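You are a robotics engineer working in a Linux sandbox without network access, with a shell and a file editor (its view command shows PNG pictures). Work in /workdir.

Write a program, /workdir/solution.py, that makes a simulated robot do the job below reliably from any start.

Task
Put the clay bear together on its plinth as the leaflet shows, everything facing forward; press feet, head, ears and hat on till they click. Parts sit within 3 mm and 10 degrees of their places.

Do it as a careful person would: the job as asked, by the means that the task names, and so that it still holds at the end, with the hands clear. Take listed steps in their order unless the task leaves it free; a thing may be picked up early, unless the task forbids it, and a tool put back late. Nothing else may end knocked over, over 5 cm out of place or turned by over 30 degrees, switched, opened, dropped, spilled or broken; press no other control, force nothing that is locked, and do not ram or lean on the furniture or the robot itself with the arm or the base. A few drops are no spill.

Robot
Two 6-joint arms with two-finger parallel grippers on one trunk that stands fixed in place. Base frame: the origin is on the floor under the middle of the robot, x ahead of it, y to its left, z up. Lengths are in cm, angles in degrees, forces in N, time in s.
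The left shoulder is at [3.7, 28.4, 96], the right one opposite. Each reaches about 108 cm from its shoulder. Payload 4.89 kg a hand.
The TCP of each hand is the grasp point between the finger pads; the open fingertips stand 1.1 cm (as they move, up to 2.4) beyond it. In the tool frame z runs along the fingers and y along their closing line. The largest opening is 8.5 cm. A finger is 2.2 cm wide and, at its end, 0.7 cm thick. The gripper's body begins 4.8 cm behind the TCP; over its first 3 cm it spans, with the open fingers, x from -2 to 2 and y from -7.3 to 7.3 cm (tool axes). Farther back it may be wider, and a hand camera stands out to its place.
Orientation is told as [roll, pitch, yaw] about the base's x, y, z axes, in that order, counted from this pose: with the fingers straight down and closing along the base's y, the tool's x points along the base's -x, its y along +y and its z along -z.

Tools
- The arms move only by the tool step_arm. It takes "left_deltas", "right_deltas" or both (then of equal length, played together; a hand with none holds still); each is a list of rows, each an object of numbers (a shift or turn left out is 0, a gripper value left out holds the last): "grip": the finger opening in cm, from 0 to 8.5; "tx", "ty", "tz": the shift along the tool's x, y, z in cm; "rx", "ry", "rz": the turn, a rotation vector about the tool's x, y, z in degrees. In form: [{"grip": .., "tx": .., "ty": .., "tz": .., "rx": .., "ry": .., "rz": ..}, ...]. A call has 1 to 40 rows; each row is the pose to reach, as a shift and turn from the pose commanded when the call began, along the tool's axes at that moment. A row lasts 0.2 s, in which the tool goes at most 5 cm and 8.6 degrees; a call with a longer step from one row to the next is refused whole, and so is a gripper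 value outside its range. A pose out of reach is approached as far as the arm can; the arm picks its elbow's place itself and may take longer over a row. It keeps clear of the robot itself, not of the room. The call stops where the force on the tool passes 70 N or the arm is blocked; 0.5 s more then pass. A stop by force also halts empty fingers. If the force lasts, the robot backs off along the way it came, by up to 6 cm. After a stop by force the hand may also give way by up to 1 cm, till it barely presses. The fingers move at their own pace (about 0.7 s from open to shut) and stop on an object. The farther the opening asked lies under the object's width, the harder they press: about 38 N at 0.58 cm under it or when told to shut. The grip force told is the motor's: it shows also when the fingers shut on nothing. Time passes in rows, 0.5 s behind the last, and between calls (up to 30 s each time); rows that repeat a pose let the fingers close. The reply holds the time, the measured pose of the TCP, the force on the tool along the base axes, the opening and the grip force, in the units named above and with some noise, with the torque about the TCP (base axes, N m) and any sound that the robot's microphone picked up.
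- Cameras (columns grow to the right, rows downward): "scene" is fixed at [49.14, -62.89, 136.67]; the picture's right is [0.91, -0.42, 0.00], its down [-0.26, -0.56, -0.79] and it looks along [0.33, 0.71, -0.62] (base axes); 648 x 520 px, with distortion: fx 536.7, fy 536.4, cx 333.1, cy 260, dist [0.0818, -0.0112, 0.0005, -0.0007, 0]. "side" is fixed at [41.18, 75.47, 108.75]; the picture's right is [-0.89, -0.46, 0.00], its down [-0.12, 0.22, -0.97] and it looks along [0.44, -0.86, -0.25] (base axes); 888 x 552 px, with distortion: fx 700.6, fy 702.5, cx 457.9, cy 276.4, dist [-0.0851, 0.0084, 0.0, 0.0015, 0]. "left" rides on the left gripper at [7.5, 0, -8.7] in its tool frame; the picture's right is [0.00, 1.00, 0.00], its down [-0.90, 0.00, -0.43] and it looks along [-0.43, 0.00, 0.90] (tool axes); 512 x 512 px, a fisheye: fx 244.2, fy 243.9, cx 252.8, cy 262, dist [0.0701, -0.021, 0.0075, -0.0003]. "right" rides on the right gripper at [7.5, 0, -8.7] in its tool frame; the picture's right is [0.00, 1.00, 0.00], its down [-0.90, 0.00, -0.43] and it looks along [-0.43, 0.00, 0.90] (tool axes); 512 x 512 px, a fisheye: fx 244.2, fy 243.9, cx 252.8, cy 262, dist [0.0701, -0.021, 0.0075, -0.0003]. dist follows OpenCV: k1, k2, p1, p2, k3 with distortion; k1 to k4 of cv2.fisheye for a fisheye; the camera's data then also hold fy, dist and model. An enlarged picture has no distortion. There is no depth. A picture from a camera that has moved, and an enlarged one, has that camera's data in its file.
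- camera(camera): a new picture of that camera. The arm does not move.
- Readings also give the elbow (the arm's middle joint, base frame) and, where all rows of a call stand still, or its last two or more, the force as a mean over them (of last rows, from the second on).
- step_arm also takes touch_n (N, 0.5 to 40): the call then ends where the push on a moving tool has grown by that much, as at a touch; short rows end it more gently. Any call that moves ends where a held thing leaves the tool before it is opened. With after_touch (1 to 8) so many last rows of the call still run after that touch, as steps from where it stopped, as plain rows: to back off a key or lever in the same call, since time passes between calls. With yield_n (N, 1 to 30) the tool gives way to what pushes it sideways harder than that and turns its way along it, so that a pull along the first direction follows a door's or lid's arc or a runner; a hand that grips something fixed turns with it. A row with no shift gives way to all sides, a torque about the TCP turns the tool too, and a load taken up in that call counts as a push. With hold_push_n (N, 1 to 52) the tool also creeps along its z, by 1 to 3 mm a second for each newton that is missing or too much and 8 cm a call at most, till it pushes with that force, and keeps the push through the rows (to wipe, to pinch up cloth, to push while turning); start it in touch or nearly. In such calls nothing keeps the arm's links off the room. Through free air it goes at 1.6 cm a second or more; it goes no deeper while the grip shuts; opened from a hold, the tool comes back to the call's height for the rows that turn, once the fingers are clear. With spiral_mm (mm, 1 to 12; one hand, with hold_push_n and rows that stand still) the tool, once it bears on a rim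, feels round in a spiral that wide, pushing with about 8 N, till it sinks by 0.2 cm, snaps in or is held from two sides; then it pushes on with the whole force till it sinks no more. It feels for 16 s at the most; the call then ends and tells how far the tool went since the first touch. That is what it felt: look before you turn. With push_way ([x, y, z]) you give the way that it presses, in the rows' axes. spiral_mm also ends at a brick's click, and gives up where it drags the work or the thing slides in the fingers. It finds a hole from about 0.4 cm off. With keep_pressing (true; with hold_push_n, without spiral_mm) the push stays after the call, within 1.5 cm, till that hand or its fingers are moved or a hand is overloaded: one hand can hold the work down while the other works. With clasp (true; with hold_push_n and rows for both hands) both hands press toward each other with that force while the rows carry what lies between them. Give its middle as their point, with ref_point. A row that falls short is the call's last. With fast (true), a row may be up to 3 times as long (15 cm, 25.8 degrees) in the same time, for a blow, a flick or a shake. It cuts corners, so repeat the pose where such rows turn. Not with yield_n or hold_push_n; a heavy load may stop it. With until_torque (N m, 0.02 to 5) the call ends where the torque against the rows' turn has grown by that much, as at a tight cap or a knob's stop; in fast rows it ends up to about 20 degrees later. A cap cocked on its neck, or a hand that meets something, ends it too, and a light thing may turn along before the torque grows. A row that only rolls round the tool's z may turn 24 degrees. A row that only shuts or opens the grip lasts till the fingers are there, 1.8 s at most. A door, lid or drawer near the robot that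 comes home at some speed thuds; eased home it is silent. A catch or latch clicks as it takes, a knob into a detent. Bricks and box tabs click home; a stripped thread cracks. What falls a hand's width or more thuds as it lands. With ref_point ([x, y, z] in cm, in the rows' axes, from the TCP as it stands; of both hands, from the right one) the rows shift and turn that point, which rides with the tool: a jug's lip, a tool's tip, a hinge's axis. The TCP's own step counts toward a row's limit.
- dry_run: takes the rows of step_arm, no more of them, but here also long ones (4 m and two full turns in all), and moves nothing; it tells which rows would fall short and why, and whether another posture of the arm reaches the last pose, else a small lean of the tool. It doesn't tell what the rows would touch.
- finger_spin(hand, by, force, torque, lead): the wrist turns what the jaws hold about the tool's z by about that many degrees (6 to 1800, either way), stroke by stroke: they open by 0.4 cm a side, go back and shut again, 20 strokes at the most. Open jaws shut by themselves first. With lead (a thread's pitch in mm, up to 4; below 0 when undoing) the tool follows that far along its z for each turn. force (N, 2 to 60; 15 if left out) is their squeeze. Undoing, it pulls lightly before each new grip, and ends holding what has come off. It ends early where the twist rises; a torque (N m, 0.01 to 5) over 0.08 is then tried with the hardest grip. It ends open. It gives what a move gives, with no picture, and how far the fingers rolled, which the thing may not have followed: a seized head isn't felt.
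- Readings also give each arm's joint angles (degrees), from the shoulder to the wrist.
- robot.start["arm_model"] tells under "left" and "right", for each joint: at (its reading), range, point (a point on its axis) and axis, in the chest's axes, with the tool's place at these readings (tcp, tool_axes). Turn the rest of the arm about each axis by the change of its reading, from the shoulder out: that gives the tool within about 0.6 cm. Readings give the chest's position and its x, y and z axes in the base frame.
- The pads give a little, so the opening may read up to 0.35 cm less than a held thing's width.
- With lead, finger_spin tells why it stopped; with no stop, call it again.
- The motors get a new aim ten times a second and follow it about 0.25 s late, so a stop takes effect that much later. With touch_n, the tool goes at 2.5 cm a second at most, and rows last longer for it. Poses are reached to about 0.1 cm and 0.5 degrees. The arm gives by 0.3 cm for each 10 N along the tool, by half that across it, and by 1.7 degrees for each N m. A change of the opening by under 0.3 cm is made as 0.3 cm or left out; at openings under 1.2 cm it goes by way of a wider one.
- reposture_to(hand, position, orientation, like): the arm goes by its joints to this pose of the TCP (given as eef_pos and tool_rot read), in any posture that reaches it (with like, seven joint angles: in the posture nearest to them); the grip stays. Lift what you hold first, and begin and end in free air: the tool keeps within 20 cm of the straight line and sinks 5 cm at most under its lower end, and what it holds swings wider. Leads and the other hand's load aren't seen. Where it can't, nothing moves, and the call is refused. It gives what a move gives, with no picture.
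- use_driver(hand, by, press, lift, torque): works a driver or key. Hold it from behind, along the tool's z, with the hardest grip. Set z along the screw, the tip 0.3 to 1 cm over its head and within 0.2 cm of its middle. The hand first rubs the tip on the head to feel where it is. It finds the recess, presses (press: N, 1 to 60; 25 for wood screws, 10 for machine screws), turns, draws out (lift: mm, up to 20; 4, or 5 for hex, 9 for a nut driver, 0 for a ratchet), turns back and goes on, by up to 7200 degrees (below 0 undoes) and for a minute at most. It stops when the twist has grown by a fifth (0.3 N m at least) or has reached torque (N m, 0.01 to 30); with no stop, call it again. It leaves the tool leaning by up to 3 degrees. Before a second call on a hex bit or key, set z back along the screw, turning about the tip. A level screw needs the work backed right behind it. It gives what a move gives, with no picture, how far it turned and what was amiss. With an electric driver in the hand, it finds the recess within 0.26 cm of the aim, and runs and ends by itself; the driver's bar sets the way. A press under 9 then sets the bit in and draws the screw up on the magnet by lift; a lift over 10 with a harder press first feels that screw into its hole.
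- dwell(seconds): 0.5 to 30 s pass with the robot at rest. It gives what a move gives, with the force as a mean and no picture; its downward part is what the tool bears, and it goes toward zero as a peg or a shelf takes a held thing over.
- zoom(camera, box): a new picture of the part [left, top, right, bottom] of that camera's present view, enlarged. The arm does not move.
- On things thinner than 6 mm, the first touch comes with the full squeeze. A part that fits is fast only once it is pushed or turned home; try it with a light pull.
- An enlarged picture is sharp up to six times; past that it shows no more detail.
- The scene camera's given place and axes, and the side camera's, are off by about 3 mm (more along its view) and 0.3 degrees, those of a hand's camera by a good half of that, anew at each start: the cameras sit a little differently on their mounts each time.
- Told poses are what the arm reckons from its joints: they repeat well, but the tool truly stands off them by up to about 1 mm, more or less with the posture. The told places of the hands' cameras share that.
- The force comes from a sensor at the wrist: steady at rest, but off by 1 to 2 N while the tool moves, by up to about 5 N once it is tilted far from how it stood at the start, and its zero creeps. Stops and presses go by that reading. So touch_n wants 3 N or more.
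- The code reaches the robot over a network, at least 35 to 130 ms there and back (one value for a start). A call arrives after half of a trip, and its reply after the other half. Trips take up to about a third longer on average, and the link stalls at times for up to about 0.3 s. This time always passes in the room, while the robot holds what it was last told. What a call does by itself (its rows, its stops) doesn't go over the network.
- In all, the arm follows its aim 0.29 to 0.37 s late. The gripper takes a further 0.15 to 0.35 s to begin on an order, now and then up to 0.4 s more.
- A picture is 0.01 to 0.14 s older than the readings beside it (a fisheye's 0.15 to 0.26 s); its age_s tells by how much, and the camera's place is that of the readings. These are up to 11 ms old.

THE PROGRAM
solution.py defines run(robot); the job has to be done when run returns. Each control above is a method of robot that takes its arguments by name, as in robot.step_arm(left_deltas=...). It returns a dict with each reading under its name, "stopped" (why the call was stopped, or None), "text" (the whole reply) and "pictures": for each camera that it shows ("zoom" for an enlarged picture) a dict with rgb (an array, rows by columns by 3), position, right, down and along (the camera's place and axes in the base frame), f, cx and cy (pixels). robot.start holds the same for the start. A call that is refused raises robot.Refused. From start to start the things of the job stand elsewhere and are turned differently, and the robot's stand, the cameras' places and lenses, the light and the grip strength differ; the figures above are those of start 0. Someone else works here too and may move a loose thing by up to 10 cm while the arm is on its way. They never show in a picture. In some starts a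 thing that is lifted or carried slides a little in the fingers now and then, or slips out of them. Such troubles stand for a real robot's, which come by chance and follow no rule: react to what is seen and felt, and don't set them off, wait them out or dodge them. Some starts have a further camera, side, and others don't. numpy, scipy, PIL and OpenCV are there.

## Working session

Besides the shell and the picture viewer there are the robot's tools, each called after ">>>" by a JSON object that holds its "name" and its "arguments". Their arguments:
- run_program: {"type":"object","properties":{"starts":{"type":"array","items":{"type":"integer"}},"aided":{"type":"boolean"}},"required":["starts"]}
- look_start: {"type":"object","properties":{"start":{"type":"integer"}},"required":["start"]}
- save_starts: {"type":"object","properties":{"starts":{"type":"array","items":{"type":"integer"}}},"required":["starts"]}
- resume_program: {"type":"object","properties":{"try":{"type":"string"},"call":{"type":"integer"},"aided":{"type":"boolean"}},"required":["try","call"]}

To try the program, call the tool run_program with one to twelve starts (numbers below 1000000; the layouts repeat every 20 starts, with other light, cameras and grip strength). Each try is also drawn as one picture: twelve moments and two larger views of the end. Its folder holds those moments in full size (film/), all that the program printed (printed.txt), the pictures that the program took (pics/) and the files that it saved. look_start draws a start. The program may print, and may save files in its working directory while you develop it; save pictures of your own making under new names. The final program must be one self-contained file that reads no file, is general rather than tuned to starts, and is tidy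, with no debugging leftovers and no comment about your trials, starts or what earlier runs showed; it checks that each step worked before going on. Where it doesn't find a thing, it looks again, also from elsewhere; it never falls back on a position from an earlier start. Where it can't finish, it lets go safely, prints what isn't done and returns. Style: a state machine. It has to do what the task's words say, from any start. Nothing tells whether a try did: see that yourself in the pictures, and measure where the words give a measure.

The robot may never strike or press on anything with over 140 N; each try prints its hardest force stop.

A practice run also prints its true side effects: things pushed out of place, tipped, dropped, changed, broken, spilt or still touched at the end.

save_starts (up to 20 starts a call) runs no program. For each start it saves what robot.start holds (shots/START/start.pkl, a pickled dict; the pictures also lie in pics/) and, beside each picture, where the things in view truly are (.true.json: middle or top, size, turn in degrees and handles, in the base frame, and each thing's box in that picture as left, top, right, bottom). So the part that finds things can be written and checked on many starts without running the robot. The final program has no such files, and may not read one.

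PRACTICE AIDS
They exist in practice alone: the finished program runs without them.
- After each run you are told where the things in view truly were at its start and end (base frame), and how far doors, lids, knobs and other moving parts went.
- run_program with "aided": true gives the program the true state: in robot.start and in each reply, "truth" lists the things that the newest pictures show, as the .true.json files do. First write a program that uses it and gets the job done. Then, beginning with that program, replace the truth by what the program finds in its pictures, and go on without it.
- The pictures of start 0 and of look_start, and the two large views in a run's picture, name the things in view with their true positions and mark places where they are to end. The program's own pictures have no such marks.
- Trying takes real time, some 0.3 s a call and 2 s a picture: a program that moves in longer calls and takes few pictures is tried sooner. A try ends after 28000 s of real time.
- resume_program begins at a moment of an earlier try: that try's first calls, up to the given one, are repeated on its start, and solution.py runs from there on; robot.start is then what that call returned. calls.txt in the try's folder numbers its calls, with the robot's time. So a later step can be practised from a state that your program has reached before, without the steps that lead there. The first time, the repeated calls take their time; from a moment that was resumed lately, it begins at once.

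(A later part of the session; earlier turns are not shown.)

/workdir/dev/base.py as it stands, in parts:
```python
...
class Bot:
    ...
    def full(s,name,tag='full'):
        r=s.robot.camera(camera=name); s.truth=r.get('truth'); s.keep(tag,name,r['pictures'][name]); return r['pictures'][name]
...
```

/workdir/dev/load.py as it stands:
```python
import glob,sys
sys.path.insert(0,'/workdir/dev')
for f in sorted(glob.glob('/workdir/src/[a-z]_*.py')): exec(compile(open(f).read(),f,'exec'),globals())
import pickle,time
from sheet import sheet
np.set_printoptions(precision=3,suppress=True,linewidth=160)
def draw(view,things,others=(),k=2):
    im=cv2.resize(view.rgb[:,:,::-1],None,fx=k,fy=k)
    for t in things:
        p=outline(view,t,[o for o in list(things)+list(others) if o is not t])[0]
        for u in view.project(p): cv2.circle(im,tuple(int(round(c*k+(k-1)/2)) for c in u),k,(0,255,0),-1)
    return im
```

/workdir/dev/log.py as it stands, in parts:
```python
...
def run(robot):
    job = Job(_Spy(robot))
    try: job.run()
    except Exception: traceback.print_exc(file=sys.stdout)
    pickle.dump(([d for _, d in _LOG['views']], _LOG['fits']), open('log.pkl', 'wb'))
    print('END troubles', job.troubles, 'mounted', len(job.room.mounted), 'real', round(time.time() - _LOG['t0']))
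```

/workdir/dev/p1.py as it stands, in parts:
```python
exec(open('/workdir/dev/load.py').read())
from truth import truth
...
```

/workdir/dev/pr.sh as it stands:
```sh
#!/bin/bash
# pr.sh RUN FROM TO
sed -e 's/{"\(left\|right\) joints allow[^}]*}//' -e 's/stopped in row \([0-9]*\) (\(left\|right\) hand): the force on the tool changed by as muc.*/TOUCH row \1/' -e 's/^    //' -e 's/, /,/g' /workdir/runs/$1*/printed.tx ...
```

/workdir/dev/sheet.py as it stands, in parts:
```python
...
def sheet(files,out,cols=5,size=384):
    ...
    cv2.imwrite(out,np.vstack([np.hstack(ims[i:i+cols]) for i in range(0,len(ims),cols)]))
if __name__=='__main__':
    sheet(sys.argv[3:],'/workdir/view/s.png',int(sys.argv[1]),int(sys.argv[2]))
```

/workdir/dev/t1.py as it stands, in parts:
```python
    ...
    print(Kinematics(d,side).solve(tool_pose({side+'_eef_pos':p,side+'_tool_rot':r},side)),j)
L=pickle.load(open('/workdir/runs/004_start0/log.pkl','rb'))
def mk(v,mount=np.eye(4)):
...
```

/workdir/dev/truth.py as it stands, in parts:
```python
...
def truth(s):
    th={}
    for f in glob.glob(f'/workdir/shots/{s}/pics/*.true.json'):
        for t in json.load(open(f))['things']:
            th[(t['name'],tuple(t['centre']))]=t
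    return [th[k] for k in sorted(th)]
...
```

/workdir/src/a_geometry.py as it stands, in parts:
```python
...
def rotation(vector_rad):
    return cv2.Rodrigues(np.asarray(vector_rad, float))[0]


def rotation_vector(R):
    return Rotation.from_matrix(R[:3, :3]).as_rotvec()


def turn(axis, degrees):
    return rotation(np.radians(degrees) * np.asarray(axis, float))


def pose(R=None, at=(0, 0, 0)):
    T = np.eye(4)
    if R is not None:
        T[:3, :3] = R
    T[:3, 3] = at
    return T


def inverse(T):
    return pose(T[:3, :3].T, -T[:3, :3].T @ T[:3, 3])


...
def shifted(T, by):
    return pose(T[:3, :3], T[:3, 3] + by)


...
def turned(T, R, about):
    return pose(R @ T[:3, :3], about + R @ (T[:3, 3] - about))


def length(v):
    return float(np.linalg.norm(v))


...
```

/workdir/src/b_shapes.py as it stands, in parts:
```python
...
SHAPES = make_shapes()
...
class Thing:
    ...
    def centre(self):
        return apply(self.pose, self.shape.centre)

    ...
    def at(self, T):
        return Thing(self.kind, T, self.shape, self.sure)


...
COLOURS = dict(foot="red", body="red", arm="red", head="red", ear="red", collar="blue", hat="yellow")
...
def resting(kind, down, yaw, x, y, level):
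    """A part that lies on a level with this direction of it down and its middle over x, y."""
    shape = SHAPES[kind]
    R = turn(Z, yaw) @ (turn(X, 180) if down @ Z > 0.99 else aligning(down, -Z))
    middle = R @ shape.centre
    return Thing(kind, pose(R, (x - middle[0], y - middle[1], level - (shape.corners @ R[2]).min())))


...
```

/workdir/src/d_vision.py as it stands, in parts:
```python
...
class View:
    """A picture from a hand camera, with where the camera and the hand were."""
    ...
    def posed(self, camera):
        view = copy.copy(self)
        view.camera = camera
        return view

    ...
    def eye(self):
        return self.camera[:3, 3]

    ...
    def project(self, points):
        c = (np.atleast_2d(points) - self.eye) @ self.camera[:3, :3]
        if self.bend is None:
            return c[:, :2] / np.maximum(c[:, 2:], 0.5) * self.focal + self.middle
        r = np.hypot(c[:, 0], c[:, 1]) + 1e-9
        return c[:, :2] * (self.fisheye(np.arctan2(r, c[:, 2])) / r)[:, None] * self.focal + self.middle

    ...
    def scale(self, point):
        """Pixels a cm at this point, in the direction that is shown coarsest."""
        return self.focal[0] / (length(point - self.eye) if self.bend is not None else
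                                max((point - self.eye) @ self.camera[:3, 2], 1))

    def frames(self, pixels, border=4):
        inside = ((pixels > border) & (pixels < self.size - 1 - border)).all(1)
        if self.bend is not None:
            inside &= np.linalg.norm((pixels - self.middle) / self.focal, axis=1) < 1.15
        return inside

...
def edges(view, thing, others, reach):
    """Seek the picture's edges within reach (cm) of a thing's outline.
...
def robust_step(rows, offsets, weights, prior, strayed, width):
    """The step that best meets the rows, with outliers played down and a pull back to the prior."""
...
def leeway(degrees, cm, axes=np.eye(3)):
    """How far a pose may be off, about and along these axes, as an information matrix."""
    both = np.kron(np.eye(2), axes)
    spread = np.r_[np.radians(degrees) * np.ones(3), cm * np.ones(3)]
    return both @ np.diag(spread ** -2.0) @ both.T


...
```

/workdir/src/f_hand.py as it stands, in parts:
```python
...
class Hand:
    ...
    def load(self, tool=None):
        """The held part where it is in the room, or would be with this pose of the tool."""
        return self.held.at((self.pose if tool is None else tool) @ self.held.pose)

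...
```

```bash
cd /workdir && dev/pr.sh 008 262 372
```

```text
the right foot is on
[choose] real 214s
  PLAN body left from [57.3,15.8,76.2] cost 0.2 w 4.8 lean 0/0 tip [0.0,0.0,2.3]
[approach] real 214s
r 38 rows  t=202.6 p=[44.01,-41.9,108.14] F=[-0.4,-1.5,0.1] w=8.51 sq=0.1  
l 20 rows  t=207.3 p=[57.21,15.79,83.8] F=[0.2,0.5,-0.3] w=5.84 sq=0.2  
fit#123 approach body v[79] a=0.61 d=[0.05,0.04,0.05] r=[0.1,-0.1,0.0] at [57.33,15.85,73.43] yaw -59.3
[grasp] real 223s
l 15 rows {'touch_n': 4} t=211.6 p=[57.34,15.82,77.86] F=[0.1,0.3,0.1] w=5.84 sq=0.2  
l 1 rows  t=213.5 p=[57.31,15.83,77.89] F=[0.3,0.0,-0.2] w=4.81 sq=37.5  
fit#124 grasp body v[80] a=0.60 d=[0.12,0.08,0.03] r=[-0.1,-0.1,0.1] at [57.46,15.93,73.46] yaw -59.2
l 6 rows  t=215.5 p=[57.36,15.88,80.9] F=[0.3,0.1,-2.0] w=4.81 sq=37.5  
[align] real 231s
l 21 rows  t=220.5 p=[66.99,-10.12,90.14] F=[0.6,0.4,-1.8] w=4.81 sq=38.0  
fit#125 feel_hold body v[81] a=0.44 d=[0.02,-0.1,0.01] r=[-0.2,0.4,0.0] at [67.09,-10.09,85.69] yaw -90.0
fit#126 fit_figure plinth v[81] a=0.50 d=[0.08,0.26,0.06] r=[0.1,-0.0,0.2] at [66.92,-3.9,73.44] yaw -89.9
l 10 rows  t=223.4 p=[67.23,-3.9,88.57] F=[0.4,-0.3,-1.4] w=4.81 sq=37.7  
fit#127 feel_hold body v[82] a=0.55 d=[0.06,-0.11,-0.01] r=[0.5,0.4,-0.1] at [67.26,-3.81,84.14] yaw -90.0
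fit#128 fit_figure plinth v[81,82] a=0.43 d=[0.01,-0.02,0.08] r=[0.1,-0.1,0.1] at [66.95,-3.91,73.45] yaw -89.8
[insert] real 240s
l 3 rows  t=224.9 p=[67.14,-3.99,88.51] F=[0.6,0.1,-1.1] w=4.81 sq=37.2  
l 12 rows {'touch_n': 7} t=227.0 p=[67.16,-3.98,87.97] F=[2.1,-0.6,-3.8] w=4.81 sq=37.6 TOUCH row 8
  depth 0.21 to_go 8.29 beside 0.05 turned 0.5
l 4 rows  t=228.5 p=[67.06,-3.75,88.63] F=[0.3,0.0,-1.6] w=4.81 sq=37.5  
l 12 rows {'touch_n': 7} t=230.3 p=[67.19,-3.7,88.2] F=[0.1,0.0,0.1] w=4.81 sq=37.5 TOUCH row 6
  depth -0.01 to_go 8.51 beside 0.26 turned 0.2
l 4 rows  t=231.8 p=[67.14,-4.2,88.5] F=[0.7,0.4,-1.6] w=4.81 sq=37.7  
l 12 rows {'touch_n': 7} t=234.0 p=[67.18,-4.06,88.04] F=[0.9,0.4,0.1] w=4.81 sq=37.5 TOUCH row 8
  depth 0.14 to_go 8.36 beside 0.13 turned 0.4
l 4 rows  t=235.5 p=[66.92,-3.93,88.48] F=[0.7,0.2,-1.6] w=4.81 sq=37.4  
l 12 rows {'touch_n': 7} t=237.5 p=[67.0,-3.87,88.22] F=[0.4,0.1,-0.3] w=4.81 sq=37.0 TOUCH row 7
  depth -0.03 to_go 8.53 beside 0.14 turned 0.4
l 4 rows  t=238.9 p=[67.25,-3.84,88.46] F=[0.4,-0.2,-1.5] w=4.81 sq=37.3  
l 12 rows {'touch_n': 7} t=240.9 p=[67.39,-3.83,88.23] F=[0.6,0.0,-0.3] w=4.81 sq=37.4 TOUCH row 7
  depth -0.04 to_go 8.54 beside 0.29 turned 0.4
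l 4 rows  t=242.4 p=[66.92,-4.1,88.45] F=[0.4,0.0,-1.8] w=4.81 sq=37.5  
l 12 rows {'touch_n': 7} t=244.2 p=[66.98,-4.04,88.22] F=[0.9,0.1,-0.1] w=4.81 sq=38.2 TOUCH row 7
  depth -0.04 to_go 8.54 beside 0.17 turned 0.4
l 4 rows  t=245.7 p=[67.31,-4.09,88.43] F=[0.3,0.1,-1.4] w=4.81 sq=37.3  
l 12 rows {'touch_n': 7} t=248.8 p=[67.3,-4.02,87.14] F=[0.4,0.2,-1.5] w=4.81 sq=37.6  
  depth 1.05 to_go 7.45 beside 0.15 turned 0.3
[seat] real 268s
  depth 1.05 to_go 7.45 beside 0.15 turned 0.3
l 30 rows {'touch_n': 7} t=254.9 p=[67.32,-3.99,79.7] F=[0.1,0.3,0.0] w=4.81 sq=37.2 TOUCH row 27
[release] real 274s
l 1 rows  t=256.6 p=[67.32,-3.99,79.7] F=[0.4,0.0,-0.3] w=5.31 sq=0.1  
l 14 rows {'touch_n': 8} t=260.1 p=[67.33,-4.04,85.66] F=[0.5,0.2,-0.5] w=5.31 sq=0.0  
[inspect] real 278s
fit#129 fit_figure plinth v[83] a=0.40 d=[-0.05,0.03,0.04] r=[-0.2,-0.6,0.9] at [66.95,-3.9,73.41] yaw -88.8
fit#130 <genexpr> body v[83] a=0.54 d=[-0.08,0.04,0.03] r=[-0.2,0.3,-0.9] at [67.38,-3.9,75.26] yaw -89.5
fit#131 <genexpr> body v[83] a=0.50 d=[0.07,-0.01,0.04] r=[-0.2,0.5,-0.7] at [67.38,-3.9,75.26] yaw -89.5
  judge body [0.04,0.05,0.88]
the body is on
[choose] real 279s
  PLAN right arm left from [66.7,25.8,75.3] cost 0.1 w 2.25 lean 0/0 tip [-0.3,0.0,1.0]
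[approach] real 280s
l 21 rows  t=266.0 p=[66.5,26.1,82.83] F=[0.5,0.2,-0.4] w=3.31 sq=0.0  
fit#132 approach arm v[84] a=0.77 d=[-0.04,0.19,0.06] r=[0.3,0.0,0.4] at [66.66,25.95,73.44] yaw -73.5
[grasp] real 283s
l 15 rows {'touch_n': 4} t=270.4 p=[66.58,26.17,76.93] F=[0.5,-0.1,0.1] w=3.31 sq=0.1  
l 1 rows  t=271.9 p=[66.58,26.17,76.93] F=[0.4,0.2,0.4] w=2.23 sq=37.9  
fit#133 grasp arm v[85] a=0.70 d=[0.1,0.02,0.04] r=[-0.1,0.0,0.6] at [66.75,25.97,73.48] yaw -72.9
l 6 rows  t=273.9 p=[66.55,26.15,79.92] F=[0.6,-0.4,-0.9] w=2.23 sq=37.5  
[align] real 289s
l 17 rows  t=278.1 p=[63.2,-2.07,86.03] F=[0.4,0.3,-0.3] w=2.23 sq=37.8  
fit#134 feel_hold arm v[86] a=0.70 d=[0.05,-0.02,-0.0] r=[-0.0,0.0,-0.1] at [63.3,-2.31,82.58] yaw -89.2
fit#135 fit_figure plinth v[86] a=0.49 d=[0.02,0.02,0.02] r=[-0.2,-0.4,0.1] at [67.01,-3.89,73.39] yaw -88.7
fit#136 track body v[86] a=0.51 d=[-0.03,0.02,0.07] r=[0.6,-0.4,-0.2] at [67.43,-3.84,75.31] yaw -89.6
l 19 rows  t=282.9 p=[67.29,2.32,80.16] F=[0.4,0.3,-0.6] w=2.23 sq=37.5  
fit#137 feel_hold arm v[87] a=0.61 d=[-0.03,-0.01,0.13] r=[0.3,0.4,0.3] at [67.43,2.05,76.58] yaw -90.1
fit#138 fit_figure plinth v[86,87] a=0.60 d=[-0.03,0.02,0.02] r=[-0.3,-0.4,-0.1] at [67.01,-3.9,73.4] yaw -88.8
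fit#139 track body v[86,87] a=0.55 d=[-0.0,0.0,-0.0] r=[-0.0,-0.0,-0.0] at [67.43,-3.85,75.31] yaw -89.7
[insert] real 299s
l 3 rows  t=284.6 p=[67.24,2.22,80.05] F=[0.5,0.1,-0.2] w=2.23 sq=37.4  
l 8 rows {'touch_n': 4} t=286.9 p=[67.23,1.3,80.06] F=[0.4,-0.1,-0.3] w=2.23 sq=37.8  
fit#140 fit_figure plinth v[88] a=0.63 d=[-0.02,-0.0,0.02] r=[-0.0,0.0,0.6] at [66.99,-3.9,73.39] yaw -88.2
fit#141 track body v[88] a=0.00 d=[0.0,0.0,0.0] r=[0.0,0.0,0.0] at [67.42,-3.85,75.3] yaw -89.1
  depth 0.58 to_go 1.42 beside 0.03 turned 0.9
l 7 rows  t=289.1 p=[67.23,3.47,80.04] F=[0.8,-0.6,-0.1] w=2.23 sq=38.0  
[align] real 305s
l 14 rows  t=292.8 p=[63.26,-2.18,86.09] F=[0.6,-0.4,-0.1] w=2.23 sq=37.7  
fit#142 feel_hold arm v[89] a=0.63 d=[0.05,-0.01,-0.02] r=[0.1,0.1,0.2] at [63.36,-2.38,82.66] yaw -89.3
fit#143 fit_figure plinth v[89] a=0.56 d=[-0.03,0.06,0.03] r=[-0.2,-0.3,-0.5] at [66.99,-3.87,73.41] yaw -88.8
fit#144 track body v[89] a=0.70 d=[-0.01,0.0,0.03] r=[0.0,-0.3,-0.1] at [67.41,-3.81,75.35] yaw -89.8
l 19 rows  t=297.5 p=[67.18,2.4,80.11] F=[0.5,0.2,-0.6] w=2.23 sq=37.7  
fit#145 feel_hold arm v[90] a=0.63 d=[-0.05,-0.01,0.17] r=[0.3,0.5,0.6] at [67.3,2.12,76.49] yaw -90.2
fit#146 fit_figure plinth v[89,90] a=0.43 d=[-0.01,-0.0,0.05] r=[-0.1,-0.2,-0.3] at [66.99,-3.88,73.42] yaw -89.0
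fit#147 track body v[89,90] a=0.56 d=[0.01,0.0,-0.1] r=[-0.4,-0.1,0.2] at [67.43,-3.85,75.27] yaw -89.8
[insert] real 313s
l 3 rows  t=299.1 p=[67.33,2.28,80.19] F=[0.1,-0.1,-1.0] w=2.23 sq=37.9  
l 8 rows {'touch_n': 4} t=301.4 p=[67.19,1.39,80.16] F=[0.7,0.0,-1.6] w=2.23 sq=37.3  
fit#148 fit_figure plinth v[91] a=0.67 d=[0.0,-0.04,-0.02] r=[-0.0,-0.1,1.0] at [67.0,-3.92,73.36] yaw -88.0
fit#149 track body v[91] a=0.00 d=[0.0,0.0,0.0] r=[0.0,0.0,0.0] at [67.45,-3.88,75.2] yaw -88.8
  depth 0.56 to_go 1.44 beside 0.04 turned 1.2
l 7 rows  t=303.7 p=[67.2,3.54,80.22] F=[0.6,-0.3,-0.5] w=2.23 sq=37.7  
[align] real 319s
l 9 rows  t=306.2 p=[63.17,-1.96,86.11] F=[0.8,-0.3,-0.8] w=2.23 sq=37.3  
fit#150 feel_hold arm v[92] a=0.71 d=[0.09,-0.01,-0.21] r=[-0.3,-0.6,-0.4] at [63.28,-2.21,82.7] yaw -88.7
fit#151 fit_figure plinth v[92] a=0.53 d=[-0.03,0.04,0.04] r=[-0.1,-0.3,-0.8] at [66.99,-3.89,73.41] yaw -88.9
fit#152 track body v[92] a=0.62 d=[-0.03,0.02,0.08] r=[0.3,0.1,0.1] at [67.4,-3.82,75.34] yaw -89.5
l 19 rows  t=311.0 p=[67.21,2.26,80.07] F=[0.5,0.3,-0.4] w=2.23 sq=38.2  
fit#153 feel_hold arm v[93] a=0.46 d=[0.65,-0.04,-1.0] r=[-0.8,-3.5,0.6] at [67.32,2.58,77.66] yaw -89.9
l 4 rows  t=312.6 p=[67.29,2.8,79.1] F=[0.9,-0.1,-0.6] w=2.23 sq=38.0  
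[align] real 328s
[set_down] real 328s
fit#154 feel_hold arm v[94] a=0.53 d=[-0.16,-0.03,0.28] r=[-1.4,0.6,0.1] at [67.37,3.14,76.43] yaw -90.0
l 7 rows  t=314.9 p=[75.07,12.28,78.96] F=[1.1,-0.1,-0.3] w=2.23 sq=37.6  
l 14 rows {'touch_n': 3} t=316.8 p=[75.03,12.23,77.01] F=[0.8,-0.3,0.8] w=2.23 sq=38.4 TOUCH row 7
l 1 rows  t=318.1 p=[75.1,12.19,77.01] F=[0.4,0.2,0.1] w=3.2 sq=0.0  
l 15 rows {'touch_n': 8} t=321.8 p=[75.26,11.93,82.94] F=[0.9,0.2,-0.1] w=3.2 sq=0.1  
[choose] real 334s
```

```bash
cd /workdir && cat dev/sheet.py dev/truth.py | head -70; cat > dev/lv.py <<'EOF'
# helpers to load a run's log
exec(open('/workdir/dev/load.py').read())
def load_run(n):
    d=glob.glob(f'/workdir/runs/{n}*')[0]; vs,fits=pickle.load(open(d+'/log.pkl','rb')); return vs,fits
def mkview(d,cam=None,held=None):
    v=View.__new__(View); v.__dict__.update({k:x for k,x in d.items() if k not in('png','held')}); v.cache={}
    v.rgb=cv2.imdecode(d['png'],1)[:,:,::-1].copy(); v.held=[Thing(k,T) for k,T in (d['held'] if held is None else held)]
    if cam is not None: v.camera=cam
    return v
def show_fits(vs,fits,ids,cols=3,size=500):
    fs=[]
    for i in ids:
        f=fits[i]; v=mkview(vs[f['views'][-1]],f['cams'][-1],f['held'][-1]); t=Thing(f['kind'],f['end'])
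        R=[Thing(k,f['end']@inverse(f['start'])@T) for k,T in f['riders']]
        im=draw(v,[t]+R,[Thing(k,T) for k,T in f['others']],k=1); cv2.putText(im,f"#{i} {f['kind']} a={f['a']:.2f}",(5,25),0,0.8,(255,255,0),2)
        cv2.imwrite(f'/workdir/view/_f{i}.png',im); fs.append(f'/workdir/view/_f{i}.png')
    import subprocess; subprocess.run(['python3','/workdir/dev/sheet.py',str(cols),str(size)]+fs)
if __name__=='__main__' and len(sys.argv)>2 and sys.argv[0].endswith('lv.py'):
    vs,fits=load_run(sys.argv[1]); show_fits(vs,fits,[int(a) for a in sys.argv[2:]])
EOF
python3 dev/lv.py 008 133 134 137 140 153 154
```

```text
import sys,cv2,numpy as np,glob,os
def sheet(files,out,cols=5,size=384):
    ims=[]
    for f in files:
        im=cv2.imread(f) if isinstance(f,str) else f
        s=size/max(im.shape[:2]); im=cv2.resize(im,None,fx=s,fy=s,interpolation=cv2.INTER_AREA)
        c=np.zeros((size,size,3),np.uint8); c[:im.shape[0],:im.shape[1]]=im[:size,:size]
        if isinstance(f,str): cv2.putText(c,os.path.basename(f)[:-4],(3,14),0,.5,(0,255,0),1)
        ims.append(c)
    while len(ims)%cols: ims.append(ims[0]*0)
    cv2.imwrite(out,np.vstack([np.hstack(ims[i:i+cols]) for i in range(0,len(ims),cols)]))
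if __name__=='__main__':
    sheet(sys.argv[3:],'/workdir/view/s.png',int(sys.argv[1]),int(sys.argv[2]))
import json,glob
def truth(s):
    th={}
    for f in glob.glob(f'/workdir/shots/{s}/pics/*.true.json'):
        for t in json.load(open(f))['things']:
            th[(t['name'],tuple(t['centre']))]=t
    return [th[k] for k in sorted(th)]
if __name__=='__main__':
    import pickle
    for s in range(20):
        d=pickle.load(open(f'/workdir/shots/{s}/start.pkl','rb'))
        print('---',s,d['left_eef_pos'],d['left_tool_rot'],d['right_eef_pos'],d['right_tool_rot'],d['chest position'],list(d['pictures']), [tuple(p['rgb'].shape[:2]) for p in d['pictures'].values()])
        print('  '+'; '.join(f"{t['name'].split()[-1]} {t['centre'][0]},{t['centre'][1]} {t['yaw']:.0f}"+(f"/{t['tilt']}" if t['tilt'] else '') for t in truth(s) if t['name'].split()[-1] in('arm','body','ear','foot','head','collar','hat','plinth','leaflet')))
```

View /workdir/view/s.png

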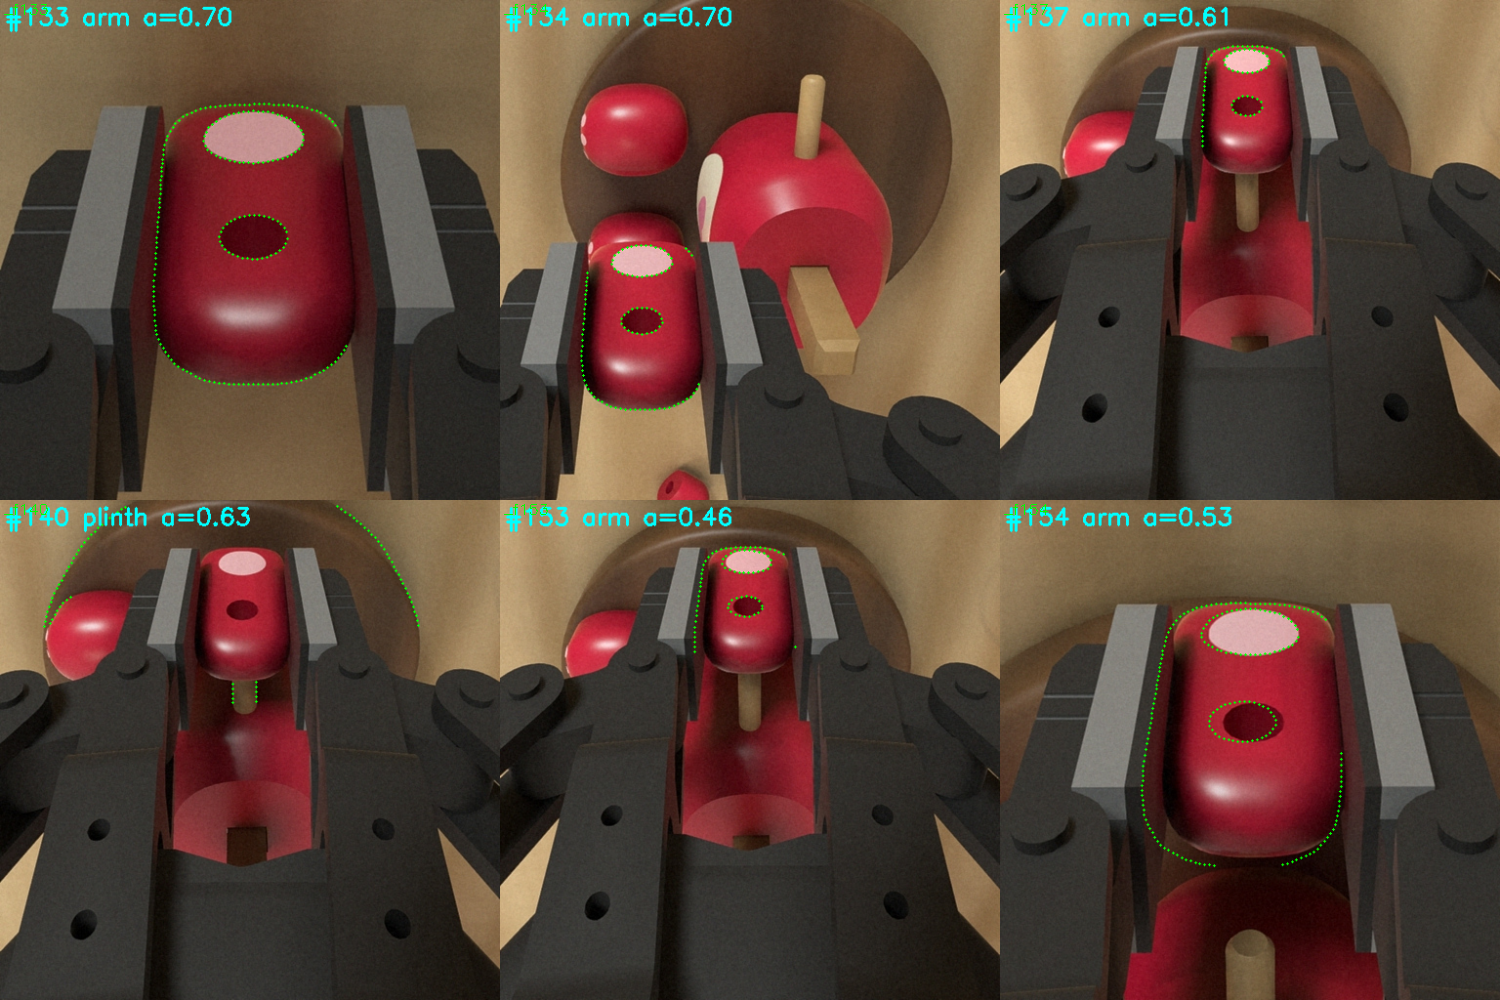

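```bash
cd /workdir && cat dev/p1.py | head -50; python3 - <<'EOF'
import json
d=json.load(open('/workdir/shots/1/pics/000_scene.true.json'))
print(d.keys())
for t in d['things'][:30]: print({k:v for k,v in t.items() if k!='box'})
EOF
```

```text
exec(open('/workdir/dev/load.py').read())
from truth import truth
import json
class FakeRobot:
    def __init__(s,n): s.start=pickle.load(open(f'/workdir/shots/{n}/start.pkl','rb'))
def true_thing(t):
    k=t['name'].split()[-1]
    if k=='ear': return resting('ear',Y,0,0,0,73.5).at(pose(turn(Z,t['yaw']+180)@turn(X,-90),np.array(t['centre'])-turn(Z,t['yaw']+180)@turn(X,-90)@SHAPES[k].centre))
    if k=='hat': return resting('hat',HAT_FLANK,t['yaw'],*t['centre'][:2],73.5)
    return resting(k,-Z,t['yaw'],*t['centre'][:2],73.5)
PL={2:(76.8,1),7:(81.8,11),18:(76.8,-4)}
def setup(n):
    r=FakeRobot(n); rd=dict(r.start); H=[Hand(r,s,rd) for s in('left','right')]; room=Room(); room.level=73.5
    T=truth(n); p=[t['centre'][:2] for t in T if 'plinth' in t['name']] or [PL[n]]
    room.plinth=Thing('plinth',pose(turn(Z,-90),(*p[0],73.5)))
    room.loose=[true_thing(t) for t in T if t['name'].split()[-1] in COLOURS and t['centre'][1]>-50]
    V=[View(r.start['pictures'][k],np.eye(4),tool_pose(r.start,k),8.5) for k in('left','right')]
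    room.leaflets=find_leaflets(V,73.5); room.ground=[t.centre for t in room.loose+[room.plinth]]
    for h in H: put(h,h.rest,8.5)
    return room,H
def put(h,T,w=None):
    h.readings[h.side+'_eef_pos']=T[:3,3].tolist(); h.readings[h.side+'_tool_rot']=Rotation.from_matrix(T[:3,:3]@FINGERS_DOWN).as_euler('xyz',degrees=True).tolist()
    if w is not None: h.readings[h.side+'_width']=w
def play(room,H,say=print):
    P=Planner(room,H); moves=0
    while room.due() and moves<22:
        t=time.time(); p=P.next_move(); t1=time.time(); moves+=1
        if not p: say('  NO PLAN',room.due()[0].name); return False,moves
        h=p.hand; o=P.other(h); put(o,o.rest,8.5); G=p.part.pose@p.grasp
        r1=P.route(h,backed(G,STANDOFF),p.width+1); put(h,shifted(G,LIFT*Z),p.width); room.loose.remove(p.part)
        if p.slot:
            h.held=p.part.at(inverse(p.grasp)@inverse(p.symmetry)); S=P.sighting(h,p.slot); T=h.placing(room.seat(p.slot)); ok=P.can_mount(h,p.slot)
            r2=S is not None and P.route(h,S,p.width)
            if S is not None: put(h,S)
            r3=P.route(h,shifted(T,-(p.slot.travel+HOVER)*room.way(p.slot)),p.width)
            room.mounted[p.slot.name]=inverse(room.plinth.pose)@room.seat(p.slot)
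        else:
            h.held=p.part.at(inverse(p.grasp)); T=h.placing(p.goal); r2=r3=P.route(h,shifted(T,LIFT*Z),p.width); room.loose.append(settled(p.part.at(p.goal),73.5)); S=T; ok=True
        h.held=None; put(h,backed(T,STANDOFF),p.width+.5)
        tip=apply(p.grasp,fingertip(p.width)*Z)
        say(f"  {p.slot.name if p.slot else 'RESTAGE '+p.part.kind:12s} {h.side:5s} c={p.cost:.1f} w={p.width} lean {angle(G[:3,2],-Z):.0f}/{angle(T[:3,2],-Z):.0f} tip {tip.round(2)} cam_z {T[2,0]:.1f} q {h.arm.solve(G).round()[[2,4,5]]} {h.arm.solve(T).round()[[2,4,5]]} rows {[len(r) if r else 'FAIL' for r in (r1,r2,r3)]} {'' if ok else 'CANT'} {t1-t:.1f}s {time.time()-t1:.1f}s")
    return not room.due(),moves
if __name__=='__main__':
    for n in map(int,sys.argv[1:]):
        room,H=setup(n); print('start',n,room.plinth.pose[:2,3],[(l.pose[:2,3].round(1).tolist(),round(bearing(l.pose[:3,0]))) for l in room.leaflets]); play(room,H)
dict_keys(['time_s', 'things'])
{'name': 'bear body', 'centre': [57.1, 15.8, 76.3], 'size': [9.6, 4.8, 5.6], 'yaw': -59.0, 'tilt': 0, 'foot_top_z': [73.5, 79.1]}
{'name': 'bear arm', 'centre': [66.5, 25.9, 75.5], 'size': [1.4, 2.3, 3.9], 'yaw': -74.0, 'tilt': 0, 'foot_top_z': [73.5, 77.4]}
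{'name': 'bear arm', 'centre': [79.3, 4.1, 75.5], 'size': [1.4, 2.3, 3.9], 'yaw': -55.0, 'tilt': 0, 'foot_top_z': [73.5, 77.4]}
{'name': 'bow collar', 'centre': [49.2, -1.3, 74.0], 'size': [4.2, 5.1, 0.9], 'yaw': 64.0, 'tilt': 0, 'foot_top_z': [73.5, 74.4]}
{'name': 'bear foot', 'centre': [53.0, -18.7, 74.5], 'size': [2.6, 3.2, 2.0], 'yaw': -121.0, 'tilt': 0, 'foot_top_z': [73.5, 75.5]}
{'name': 'bear foot', 'centre': [47.0, 7.3, 74.5], 'size': [2.6, 3.2, 2.0], 'yaw': -110.0, 'tilt': 0, 'foot_top_z': [73.5, 75.5]}
{'name': 'bear head', 'centre': [73.8, -29.0, 76.1], 'size': [7.0, 4.6, 5.3], 'yaw': -147.0, 'tilt': 0, 'foot_top_z': [73.5, 78.8]}
{'name': 'bear ear', 'centre': [67.8, 7.2, 74.2], 'size': [2.0, 1.3, 2.0], 'yaw': -69.0, 'tilt': 90, 'foot_top_z': [73.5, 74.8]}
{'name': 'bear ear', 'centre': [65.1, -20.1, 74.2], 'size': [2.0, 1.3, 2.0], 'yaw': 52.0, 'tilt': 90, 'foot_top_z': [73.5, 74.8]}
{'name': 'party hat', 'centre': [51.4, -9.3, 74.2], 'size': [1.8, 1.8, 3.7], 'yaw': 150.0, 'tilt': 102, 'foot_top_z': [72.7, 75.7]}
{'name': 'heart blank', 'centre': [54.7, -47.0, 73.9], 'size': [4.0, 3.4, 0.9], 'yaw': -90.0, 'tilt': 0, 'foot_top_z': [73.5, 74.4]}
{'name': 'anvil pad', 'centre': [66.3, -51.0, 74.1], 'size': [14.8, 4.8, 1.2], 'yaw': -90.0, 'tilt': 0, 'foot_top_z': [73.5, 74.7]}
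{'name': 'bear blank', 'centre': [54.9, -55.0, 73.9], 'size': [4.5, 3.7, 0.9], 'yaw': -90.0, 'tilt': 0, 'foot_top_z': [73.5, 74.4]}
{'name': 'star blank', 'centre': [55.0, -63.0, 73.9], 'size': [3.8, 3.6, 0.9], 'yaw': -90.0, 'tilt': 0, 'foot_top_z': [73.5, 74.4]}
{'name': 'round plinth', 'centre': [66.8, -4.0, 78.7], 'size': [12.8, 12.8, 10.3], 'yaw': -90.0, 'tilt': 0, 'foot_top_z': [73.5, 83.8]}
{'name': 'die plate', 'centre': [77.8, -62.5, 74.2], 'size': [20.8, 5.2, 1.4], 'yaw': -90.0, 'tilt': 0, 'foot_top_z': [73.5, 74.9]}
```

```bash
cd /workdir && cat > dev/c1.py <<'EOF'
exec(open('/workdir/dev/lv.py').read())
from truth import truth
def true_thing(t):
    k=t['name'].split()[-1]
    if k=='plinth': return Thing('plinth',pose(turn(Z,t['yaw']),(*t['centre'][:2],73.5)))
    if k=='ear': return resting('ear',Y,0,0,0,73.5).at(pose(turn(Z,t['yaw']+180)@turn(X,-90),np.array(t['centre'])-turn(Z,t['yaw']+180)@turn(X,-90)@SHAPES[k].centre))
    if k=='hat': return None
    return resting(k,-Z,t['yaw'],*t['centre'][:2],73.5) if k in COLOURS else None
def bundle(views,things,vs=0.03,ps=0.04,mount=np.eye(4)):
    n,m=len(views),len(things); N=6+3*n+4*m
    prior=np.zeros((N,N)); prior[:6,:6]=leeway(2,2); prior[6:6+3*n,6:6+3*n]=np.eye(3*n)/vs**2; prior[6+3*n:,6+3*n:]=np.diag(np.tile([ps**-2,ps**-2,0.01**-2,np.radians(1)**-2],m))
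    st=np.zeros(N); st[:6]=np.r_[rotation_vector(mount),mount[:3,3]]
    for reach in (0.7,0.5,0.3,0.2,0.12,0.08,0.08):
        M=pose(rotation(st[:3]),st[3:6]); T=[t.at(shifted(turned(t.pose,rotation(Z*st[9+3*n+4*j]),t.centre),st[6+3*n+4*j:9+3*n+4*j])) for j,t in enumerate(things)]
        rows,offs,ws=[],[],[]
        for i,v in enumerate(views):
            v=v.posed(shifted(v.told@M,st[6+3*i:9+3*i]))
            for j,t in enumerate(T):
                if not v.frames(v.project(t.centre[None]))[0]: continue
                p,o,w,c=edges(v,t,[u for u in T if u is not t and length(u.centre-t.centre)<15],reach)
                r=np.zeros((len(p),N)); r[:,:6]=-np.c_[np.cross(p-v.eye,w)@v.camera[:3,:3],w@v.camera[:3,:3]]; r[:,6+3*i:9+3*i]=-w
                r[:,6+3*n+4*j:9+3*n+4*j]=w; r[:,9+3*n+4*j]=np.cross(p-t.centre,w)[:,2]
                rows.append(r); offs.append(o); ws.append(np.full(len(o),min(1,20/max(c,1))/max(0.02,reach/8)**2))
        rows,offs,ws=np.vstack(rows),np.concatenate(offs),np.concatenate(ws)
        st+=robust_step(rows,offs,ws,prior,st,max(0.03,reach/3))
    C=np.linalg.inv(rows.T@(rows*ws[:,None])+prior); sd=np.sqrt(np.diag(C))
    print(' mount rot',np.degrees(st[:3]).round(2),'+-',np.degrees(sd[:3]).round(2),'t',st[3:6].round(2),'+-',sd[3:6].round(2),'share',np.mean(abs(offs)<0.04).round(2))
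    return st[6:6+3*n].reshape(-1,3),st[6+3*n:].reshape(-1,4),pose(rotation(st[:3]),st[3:6])
if __name__=='__main__':
    vs,fits=load_run(sys.argv[1]); things=[t for t in map(true_thing,truth(int(sys.argv[2]))) if t and t.centre[1]>-45]
    last=next(i for i,d in enumerate(vs) if d['state']=='approach')
    for side in ('left','right'):
        ids=[i for i in range(last) if vs[i]['side']==side and vs[i]['bend'] is None]
        print(side,len(ids)); a,b,M=bundle([mkview(vs[i]) for i in ids],things)
        for i,s in zip(ids,a): print('  ',i,vs[i]['state'],vs[i]['tool'][:3,3].round(0),s.round(2))
        print([(t.kind,x[:3].round(2).tolist()) for t,x in zip(things,b)])
EOF
time python3 dev/c1.py 008 1; grep -n "level" runs/008_start1/printed.txt | head -2
```

```text
left 17
 mount rot [0.39 0.02 0.25] +- [0.03 0.03 0.03] t [-0.02 -0.01  0.1 ] +- [0.02 0.02 0.02] share 0.98
   2 survey [ 62.  20. 106.] [-0.   -0.   -0.01]
   4 survey [ 62.  20. 106.] [-0.02  0.01 -0.01]
   8 survey [ 62.  20. 106.] [-0.    0.   -0.01]
   10 survey [ 62.  20. 106.] [-0.02  0.01 -0.01]
   14 survey [ 52.  24. 106.] [ 0. -0. -0.]
   16 survey [ 52.  24. 106.] [-0.01  0.01 -0.01]
   20 survey [ 72.  24. 106.] [ 0.02 -0.01  0.01]
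   22 survey [ 72.  24. 106.] [ 0.01 -0.03  0.01]
   27 survey [ 72.  24. 106.] [-0. -0.  0.]
   29 survey [ 72.  24. 106.] [ 0.   -0.03  0.  ]
   31 survey [ 72.  24. 106.] [ 0.   -0.04  0.02]
   33 survey [ 72.  24. 106.] [ 0.01 -0.01  0.02]
   35 examine [51. 15. 88.] [-0.04  0.01 -0.05]
   39 examine [41.  8. 86.] [-0.01  0.01 -0.01]
   40 calibrate [68. -5. 89.] [-0.    0.01 -0.02]
   41 calibrate [65.  1. 92.] [-0.02 -0.03  0.02]
   42 calibrate [ 60. -11.  93.] [-0.04  0.06  0.03]
[('arm', [-0.0, 0.04, -0.0]), ('arm', [0.03, -0.01, 0.0]), ('body', [0.05, 0.03, 0.0]), ('ear', [-0.03, 0.01, -0.0]), ('ear', [0.03, 0.03, -0.0]), ('foot', [0.02, -0.02, 0.0]), ('foot', [0.01, 0.02, -0.0]), ('head', [0.07, -0.04, 0.0]), ('collar', [0.0, 0.0, 0.0]), ('plinth', [0.04, 0.0, -0.0])]
right 21
 mount rot [-0.02  0.33  0.05] +- [0.03 0.03 0.03] t [ 0.24  0.02 -0.23] +- [0.02 0.02 0.02] share 0.99
   3 survey [ 62. -20. 106.] [0.   0.   0.01]
   5 survey [ 62. -20. 106.] [ 0.    0.01 -0.  ]
   9 survey [ 62. -20. 106.] [0.   0.   0.01]
   11 survey [ 62. -20. 106.] [ 0.    0.01 -0.  ]
   15 survey [ 52. -24. 106.] [-0.01  0.   -0.02]
   17 survey [ 52. -24. 106.] [-0.01  0.   -0.01]
   21 survey [ 72. -24. 106.] [-0.    0.01  0.01]
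   23 survey [ 72. -24. 106.] [ 0.    0.01 -0.  ]
   24 survey [ 72. -24. 106.] [0.02 0.02 0.  ]
   25 survey [ 72. -24. 106.] [ 0.01  0.01 -0.  ]
   26 survey [ 72. -24. 106.] [0.   0.01 0.01]
   28 survey [ 72. -24. 106.] [ 0.   -0.01 -0.01]
   30 survey [ 72. -24. 106.] [-0. -0. -0.]
   32 survey [ 72. -24. 106.] [-0.01 -0.01 -0.01]
   34 survey [ 72. -24. 106.] [0.02 0.01 0.  ]
   36 examine [ 70. -25.  88.] [-0.05 -0.01 -0.04]
   37 examine [ 48. -16.  86.] [-0.01 -0.01  0.  ]
   38 examine [43. -0. 86.] [-0.04  0.01 -0.04]
   43 calibrate [67. -4. 89.] [-0.01  0.03  0.02]
   44 calibrate [ 65. -10.  92.] [0.03 0.05 0.05]
   45 calibrate [60.  2. 93.] [-0.04 -0.02 -0.02]
[('arm', [0.02, 0.03, 0.0]), ('arm', [0.02, -0.04, -0.0]), ('body', [0.04, 0.01, 0.0]), ('ear', [-0.03, -0.02, -0.0]), ('ear', [0.02, -0.0, 0.0]), ('foot', [-0.02, -0.03, -0.0]), ('foot', [0.04, -0.05, -0.0]), ('head', [0.07, -0.06, 0.01]), ('collar', [-0.02, -0.0, 0.01]), ('plinth', [0.01, -0.08, -0.01])]
107:  level 73.376 ['[0.05, 0.08, 0.24] r[0.6, 0.0, -0.0]', '[0.35, 0.13, -0.11] r[0.4, -0.0, -0.1]']
226:  level 73.376 ['[0.05, 0.08, 0.24] r[0.6, 0.0, -0.0]', '[0.35, 0.13, -0.11] r[0.4, -0.0, -0.1]']
real	0m2.741s
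user	0m3.698s
sys	0m0.228s
```

```bash
cd /workdir && cat > dev/c2.py <<'EOF'
exec(open('/workdir/dev/c1.py').read().split("if __name__")[0])
def bundle2(views,sides,things,vs=0.03,npts=20,sig=0.02):
    n,m=len(views),len(things); N=13+3*n+3*m; o=13+3*n
    prior=np.zeros((N,N)); prior[:6,:6]=prior[6:12,6:12]=leeway(0.22,(0.15,0.15,0.22)); prior[12,12]=1
    prior[13:o,13:o]=np.eye(3*n)/vs**2; prior[o:,o:]=np.diag(np.tile([1,1,np.radians(10)**-2],m))
    st=np.zeros(N)
    for reach in (0.7,0.5,0.3,0.2,0.12,0.08,0.08):
        M=[pose(rotation(st[k:k+3]),st[k+3:k+6]) for k in (0,6)]
        T=[t.at(shifted(turned(t.pose,rotation(Z*st[o+3*j+2]),t.centre),(st[o+3*j],st[o+3*j+1],st[12]))) for j,t in enumerate(things)]
        rows,offs,ws=[],[],[]
        for i,(v,k) in enumerate(zip(views,sides)):
            v=v.posed(shifted(v.told@M[k],st[13+3*i:16+3*i]))
            for j,t in enumerate(T):
                if not v.frames(v.project(t.centre[None]))[0]: continue
                p,off,w,c=edges(v,t,[u for u in T if u is not t and length(u.centre-t.centre)<15],reach)
                r=np.zeros((len(p),N)); r[:,6*k:6*k+6]=-np.c_[np.cross(p-v.eye,w)@v.camera[:3,:3],w@v.camera[:3,:3]]; r[:,13+3*i:16+3*i]=-w
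                r[:,12]=w[:,2]; r[:,o+3*j:o+3*j+3]=np.c_[w[:,:2],np.cross(p-t.centre,w)[:,2]]
                rows.append(r); offs.append(off); ws.append(np.full(len(off),min(1,npts/max(c,1))/max(sig,reach/8,0.5/v.scale(t.centre))**2))
        rows,offs,ws=np.vstack(rows),np.concatenate(offs),np.concatenate(ws)
        st+=robust_step(rows,offs,ws,prior,st,max(0.03,reach/3))
    C=np.linalg.inv(rows.T@(rows*ws[:,None])+prior); sd=np.sqrt(np.diag(C))
    for k in (0,6): print('  mount rot',np.degrees(st[k:k+3]).round(2),'+-',np.degrees(sd[k:k+3]).round(2),'t',st[k+3:k+6].round(2),'+-',sd[k+3:k+6].round(2))
    print('  level',st[12].round(2),sd[12].round(2),'share',np.mean(abs(offs)<0.04).round(2),'things',st[o:].reshape(-1,3)[:,:2].mean(0).round(2),st[o:].reshape(-1,3)[:,:2].std(0).round(2))
if __name__=='__main__':
    vs,fits=load_run(sys.argv[1]); things=[t for t in map(true_thing,truth(int(sys.argv[2]))) if t and t.centre[1]>-45]
    for name,ids in (('all',[i for i in range(46) if vs[i]['bend'] is None]),('last survey+ex+cal',list(range(20,46))),('cal only',list(range(40,46))),('cal+wide',[18,19]+list(range(40,46))),('cal+survey',list(range(20,35))+list(range(40,46))),('survey+ex',list(range(20,40)))):
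        print(name); t=time.time(); bundle2([mkview(vs[i]) for i in ids],[int(vs[i]['side']=='right') for i in ids],things); print('  ',round(time.time()-t,1),'s')
EOF
python3 dev/c2.py 008 1
```

```text
all
  mount rot [0.36 0.06 0.24] +- [0.03 0.03 0.03] t [-0.08  0.1   0.01] +- [0.02 0.04 0.03]
  mount rot [-0.01  0.3   0.02] +- [0.03 0.03 0.03] t [ 0.25  0.15 -0.3 ] +- [0.02 0.04 0.03]
  level 0.12 0.04 share 0.98 things [ 0.07 -0.04] [0.03 0.03]
   1.7 s
last survey+ex+cal
  mount rot [0.31 0.07 0.2 ] +- [0.04 0.03 0.03] t [-0.09  0.05  0.05] +- [0.03 0.05 0.04]
  mount rot [-0.02  0.28  0.  ] +- [0.04 0.03 0.03] t [ 0.24  0.12 -0.28] +- [0.02 0.05 0.03]
  level 0.08 0.04 share 0.98 things [ 0.08 -0.06] [0.04 0.03]
   0.9 s
cal only
  mount rot [0.18 0.12 0.18] +- [0.1  0.11 0.1 ] t [-0.11 -0.07  0.08] +- [0.05 0.07 0.05]
  mount rot [ 0.06  0.21 -0.05] +- [0.11 0.1  0.1 ] t [ 0.27  0.11 -0.23] +- [0.04 0.07 0.05]
  level 0.01 0.07 share 0.99 things [ 0.03 -0.03] [0.04 0.05]
   0.2 s
cal+wide
  mount rot [0.18 0.15 0.15] +- [0.07 0.05 0.06] t [-0.12 -0.06  0.08] +- [0.03 0.06 0.05]
  mount rot [ 0.05  0.25 -0.05] +- [0.08 0.06 0.06] t [ 0.25  0.11 -0.23] +- [0.03 0.06 0.04]
  level 0.01 0.06 share 0.94 things [ 0.03 -0.08] [0.06 0.06]
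   0.5 s
cal+survey
  mount rot [0.37 0.09 0.19] +- [0.04 0.04 0.04] t [-0.1   0.03  0.09] +- [0.03 0.05 0.04]
  mount rot [ 0.03  0.29 -0.02] +- [0.05 0.03 0.04] t [ 0.23  0.11 -0.24] +- [0.03 0.05 0.04]
  level -0.0 0.05 share 0.98 things [ 0.05 -0.06] [0.05 0.04]
   0.8 s
survey+ex
  mount rot [0.38 0.03 0.17] +- [0.04 0.05 0.04] t [-0.03  0.1   0.03] +- [0.05 0.06 0.06]
  mount rot [-0.04  0.34  0.03] +- [0.05 0.05 0.04] t [ 0.23  0.13 -0.31] +- [0.04 0.06 0.05]
  level 0.15 0.06 share 0.98 things [ 0.06 -0.02] [0.04 0.03]
   0.7 s
```

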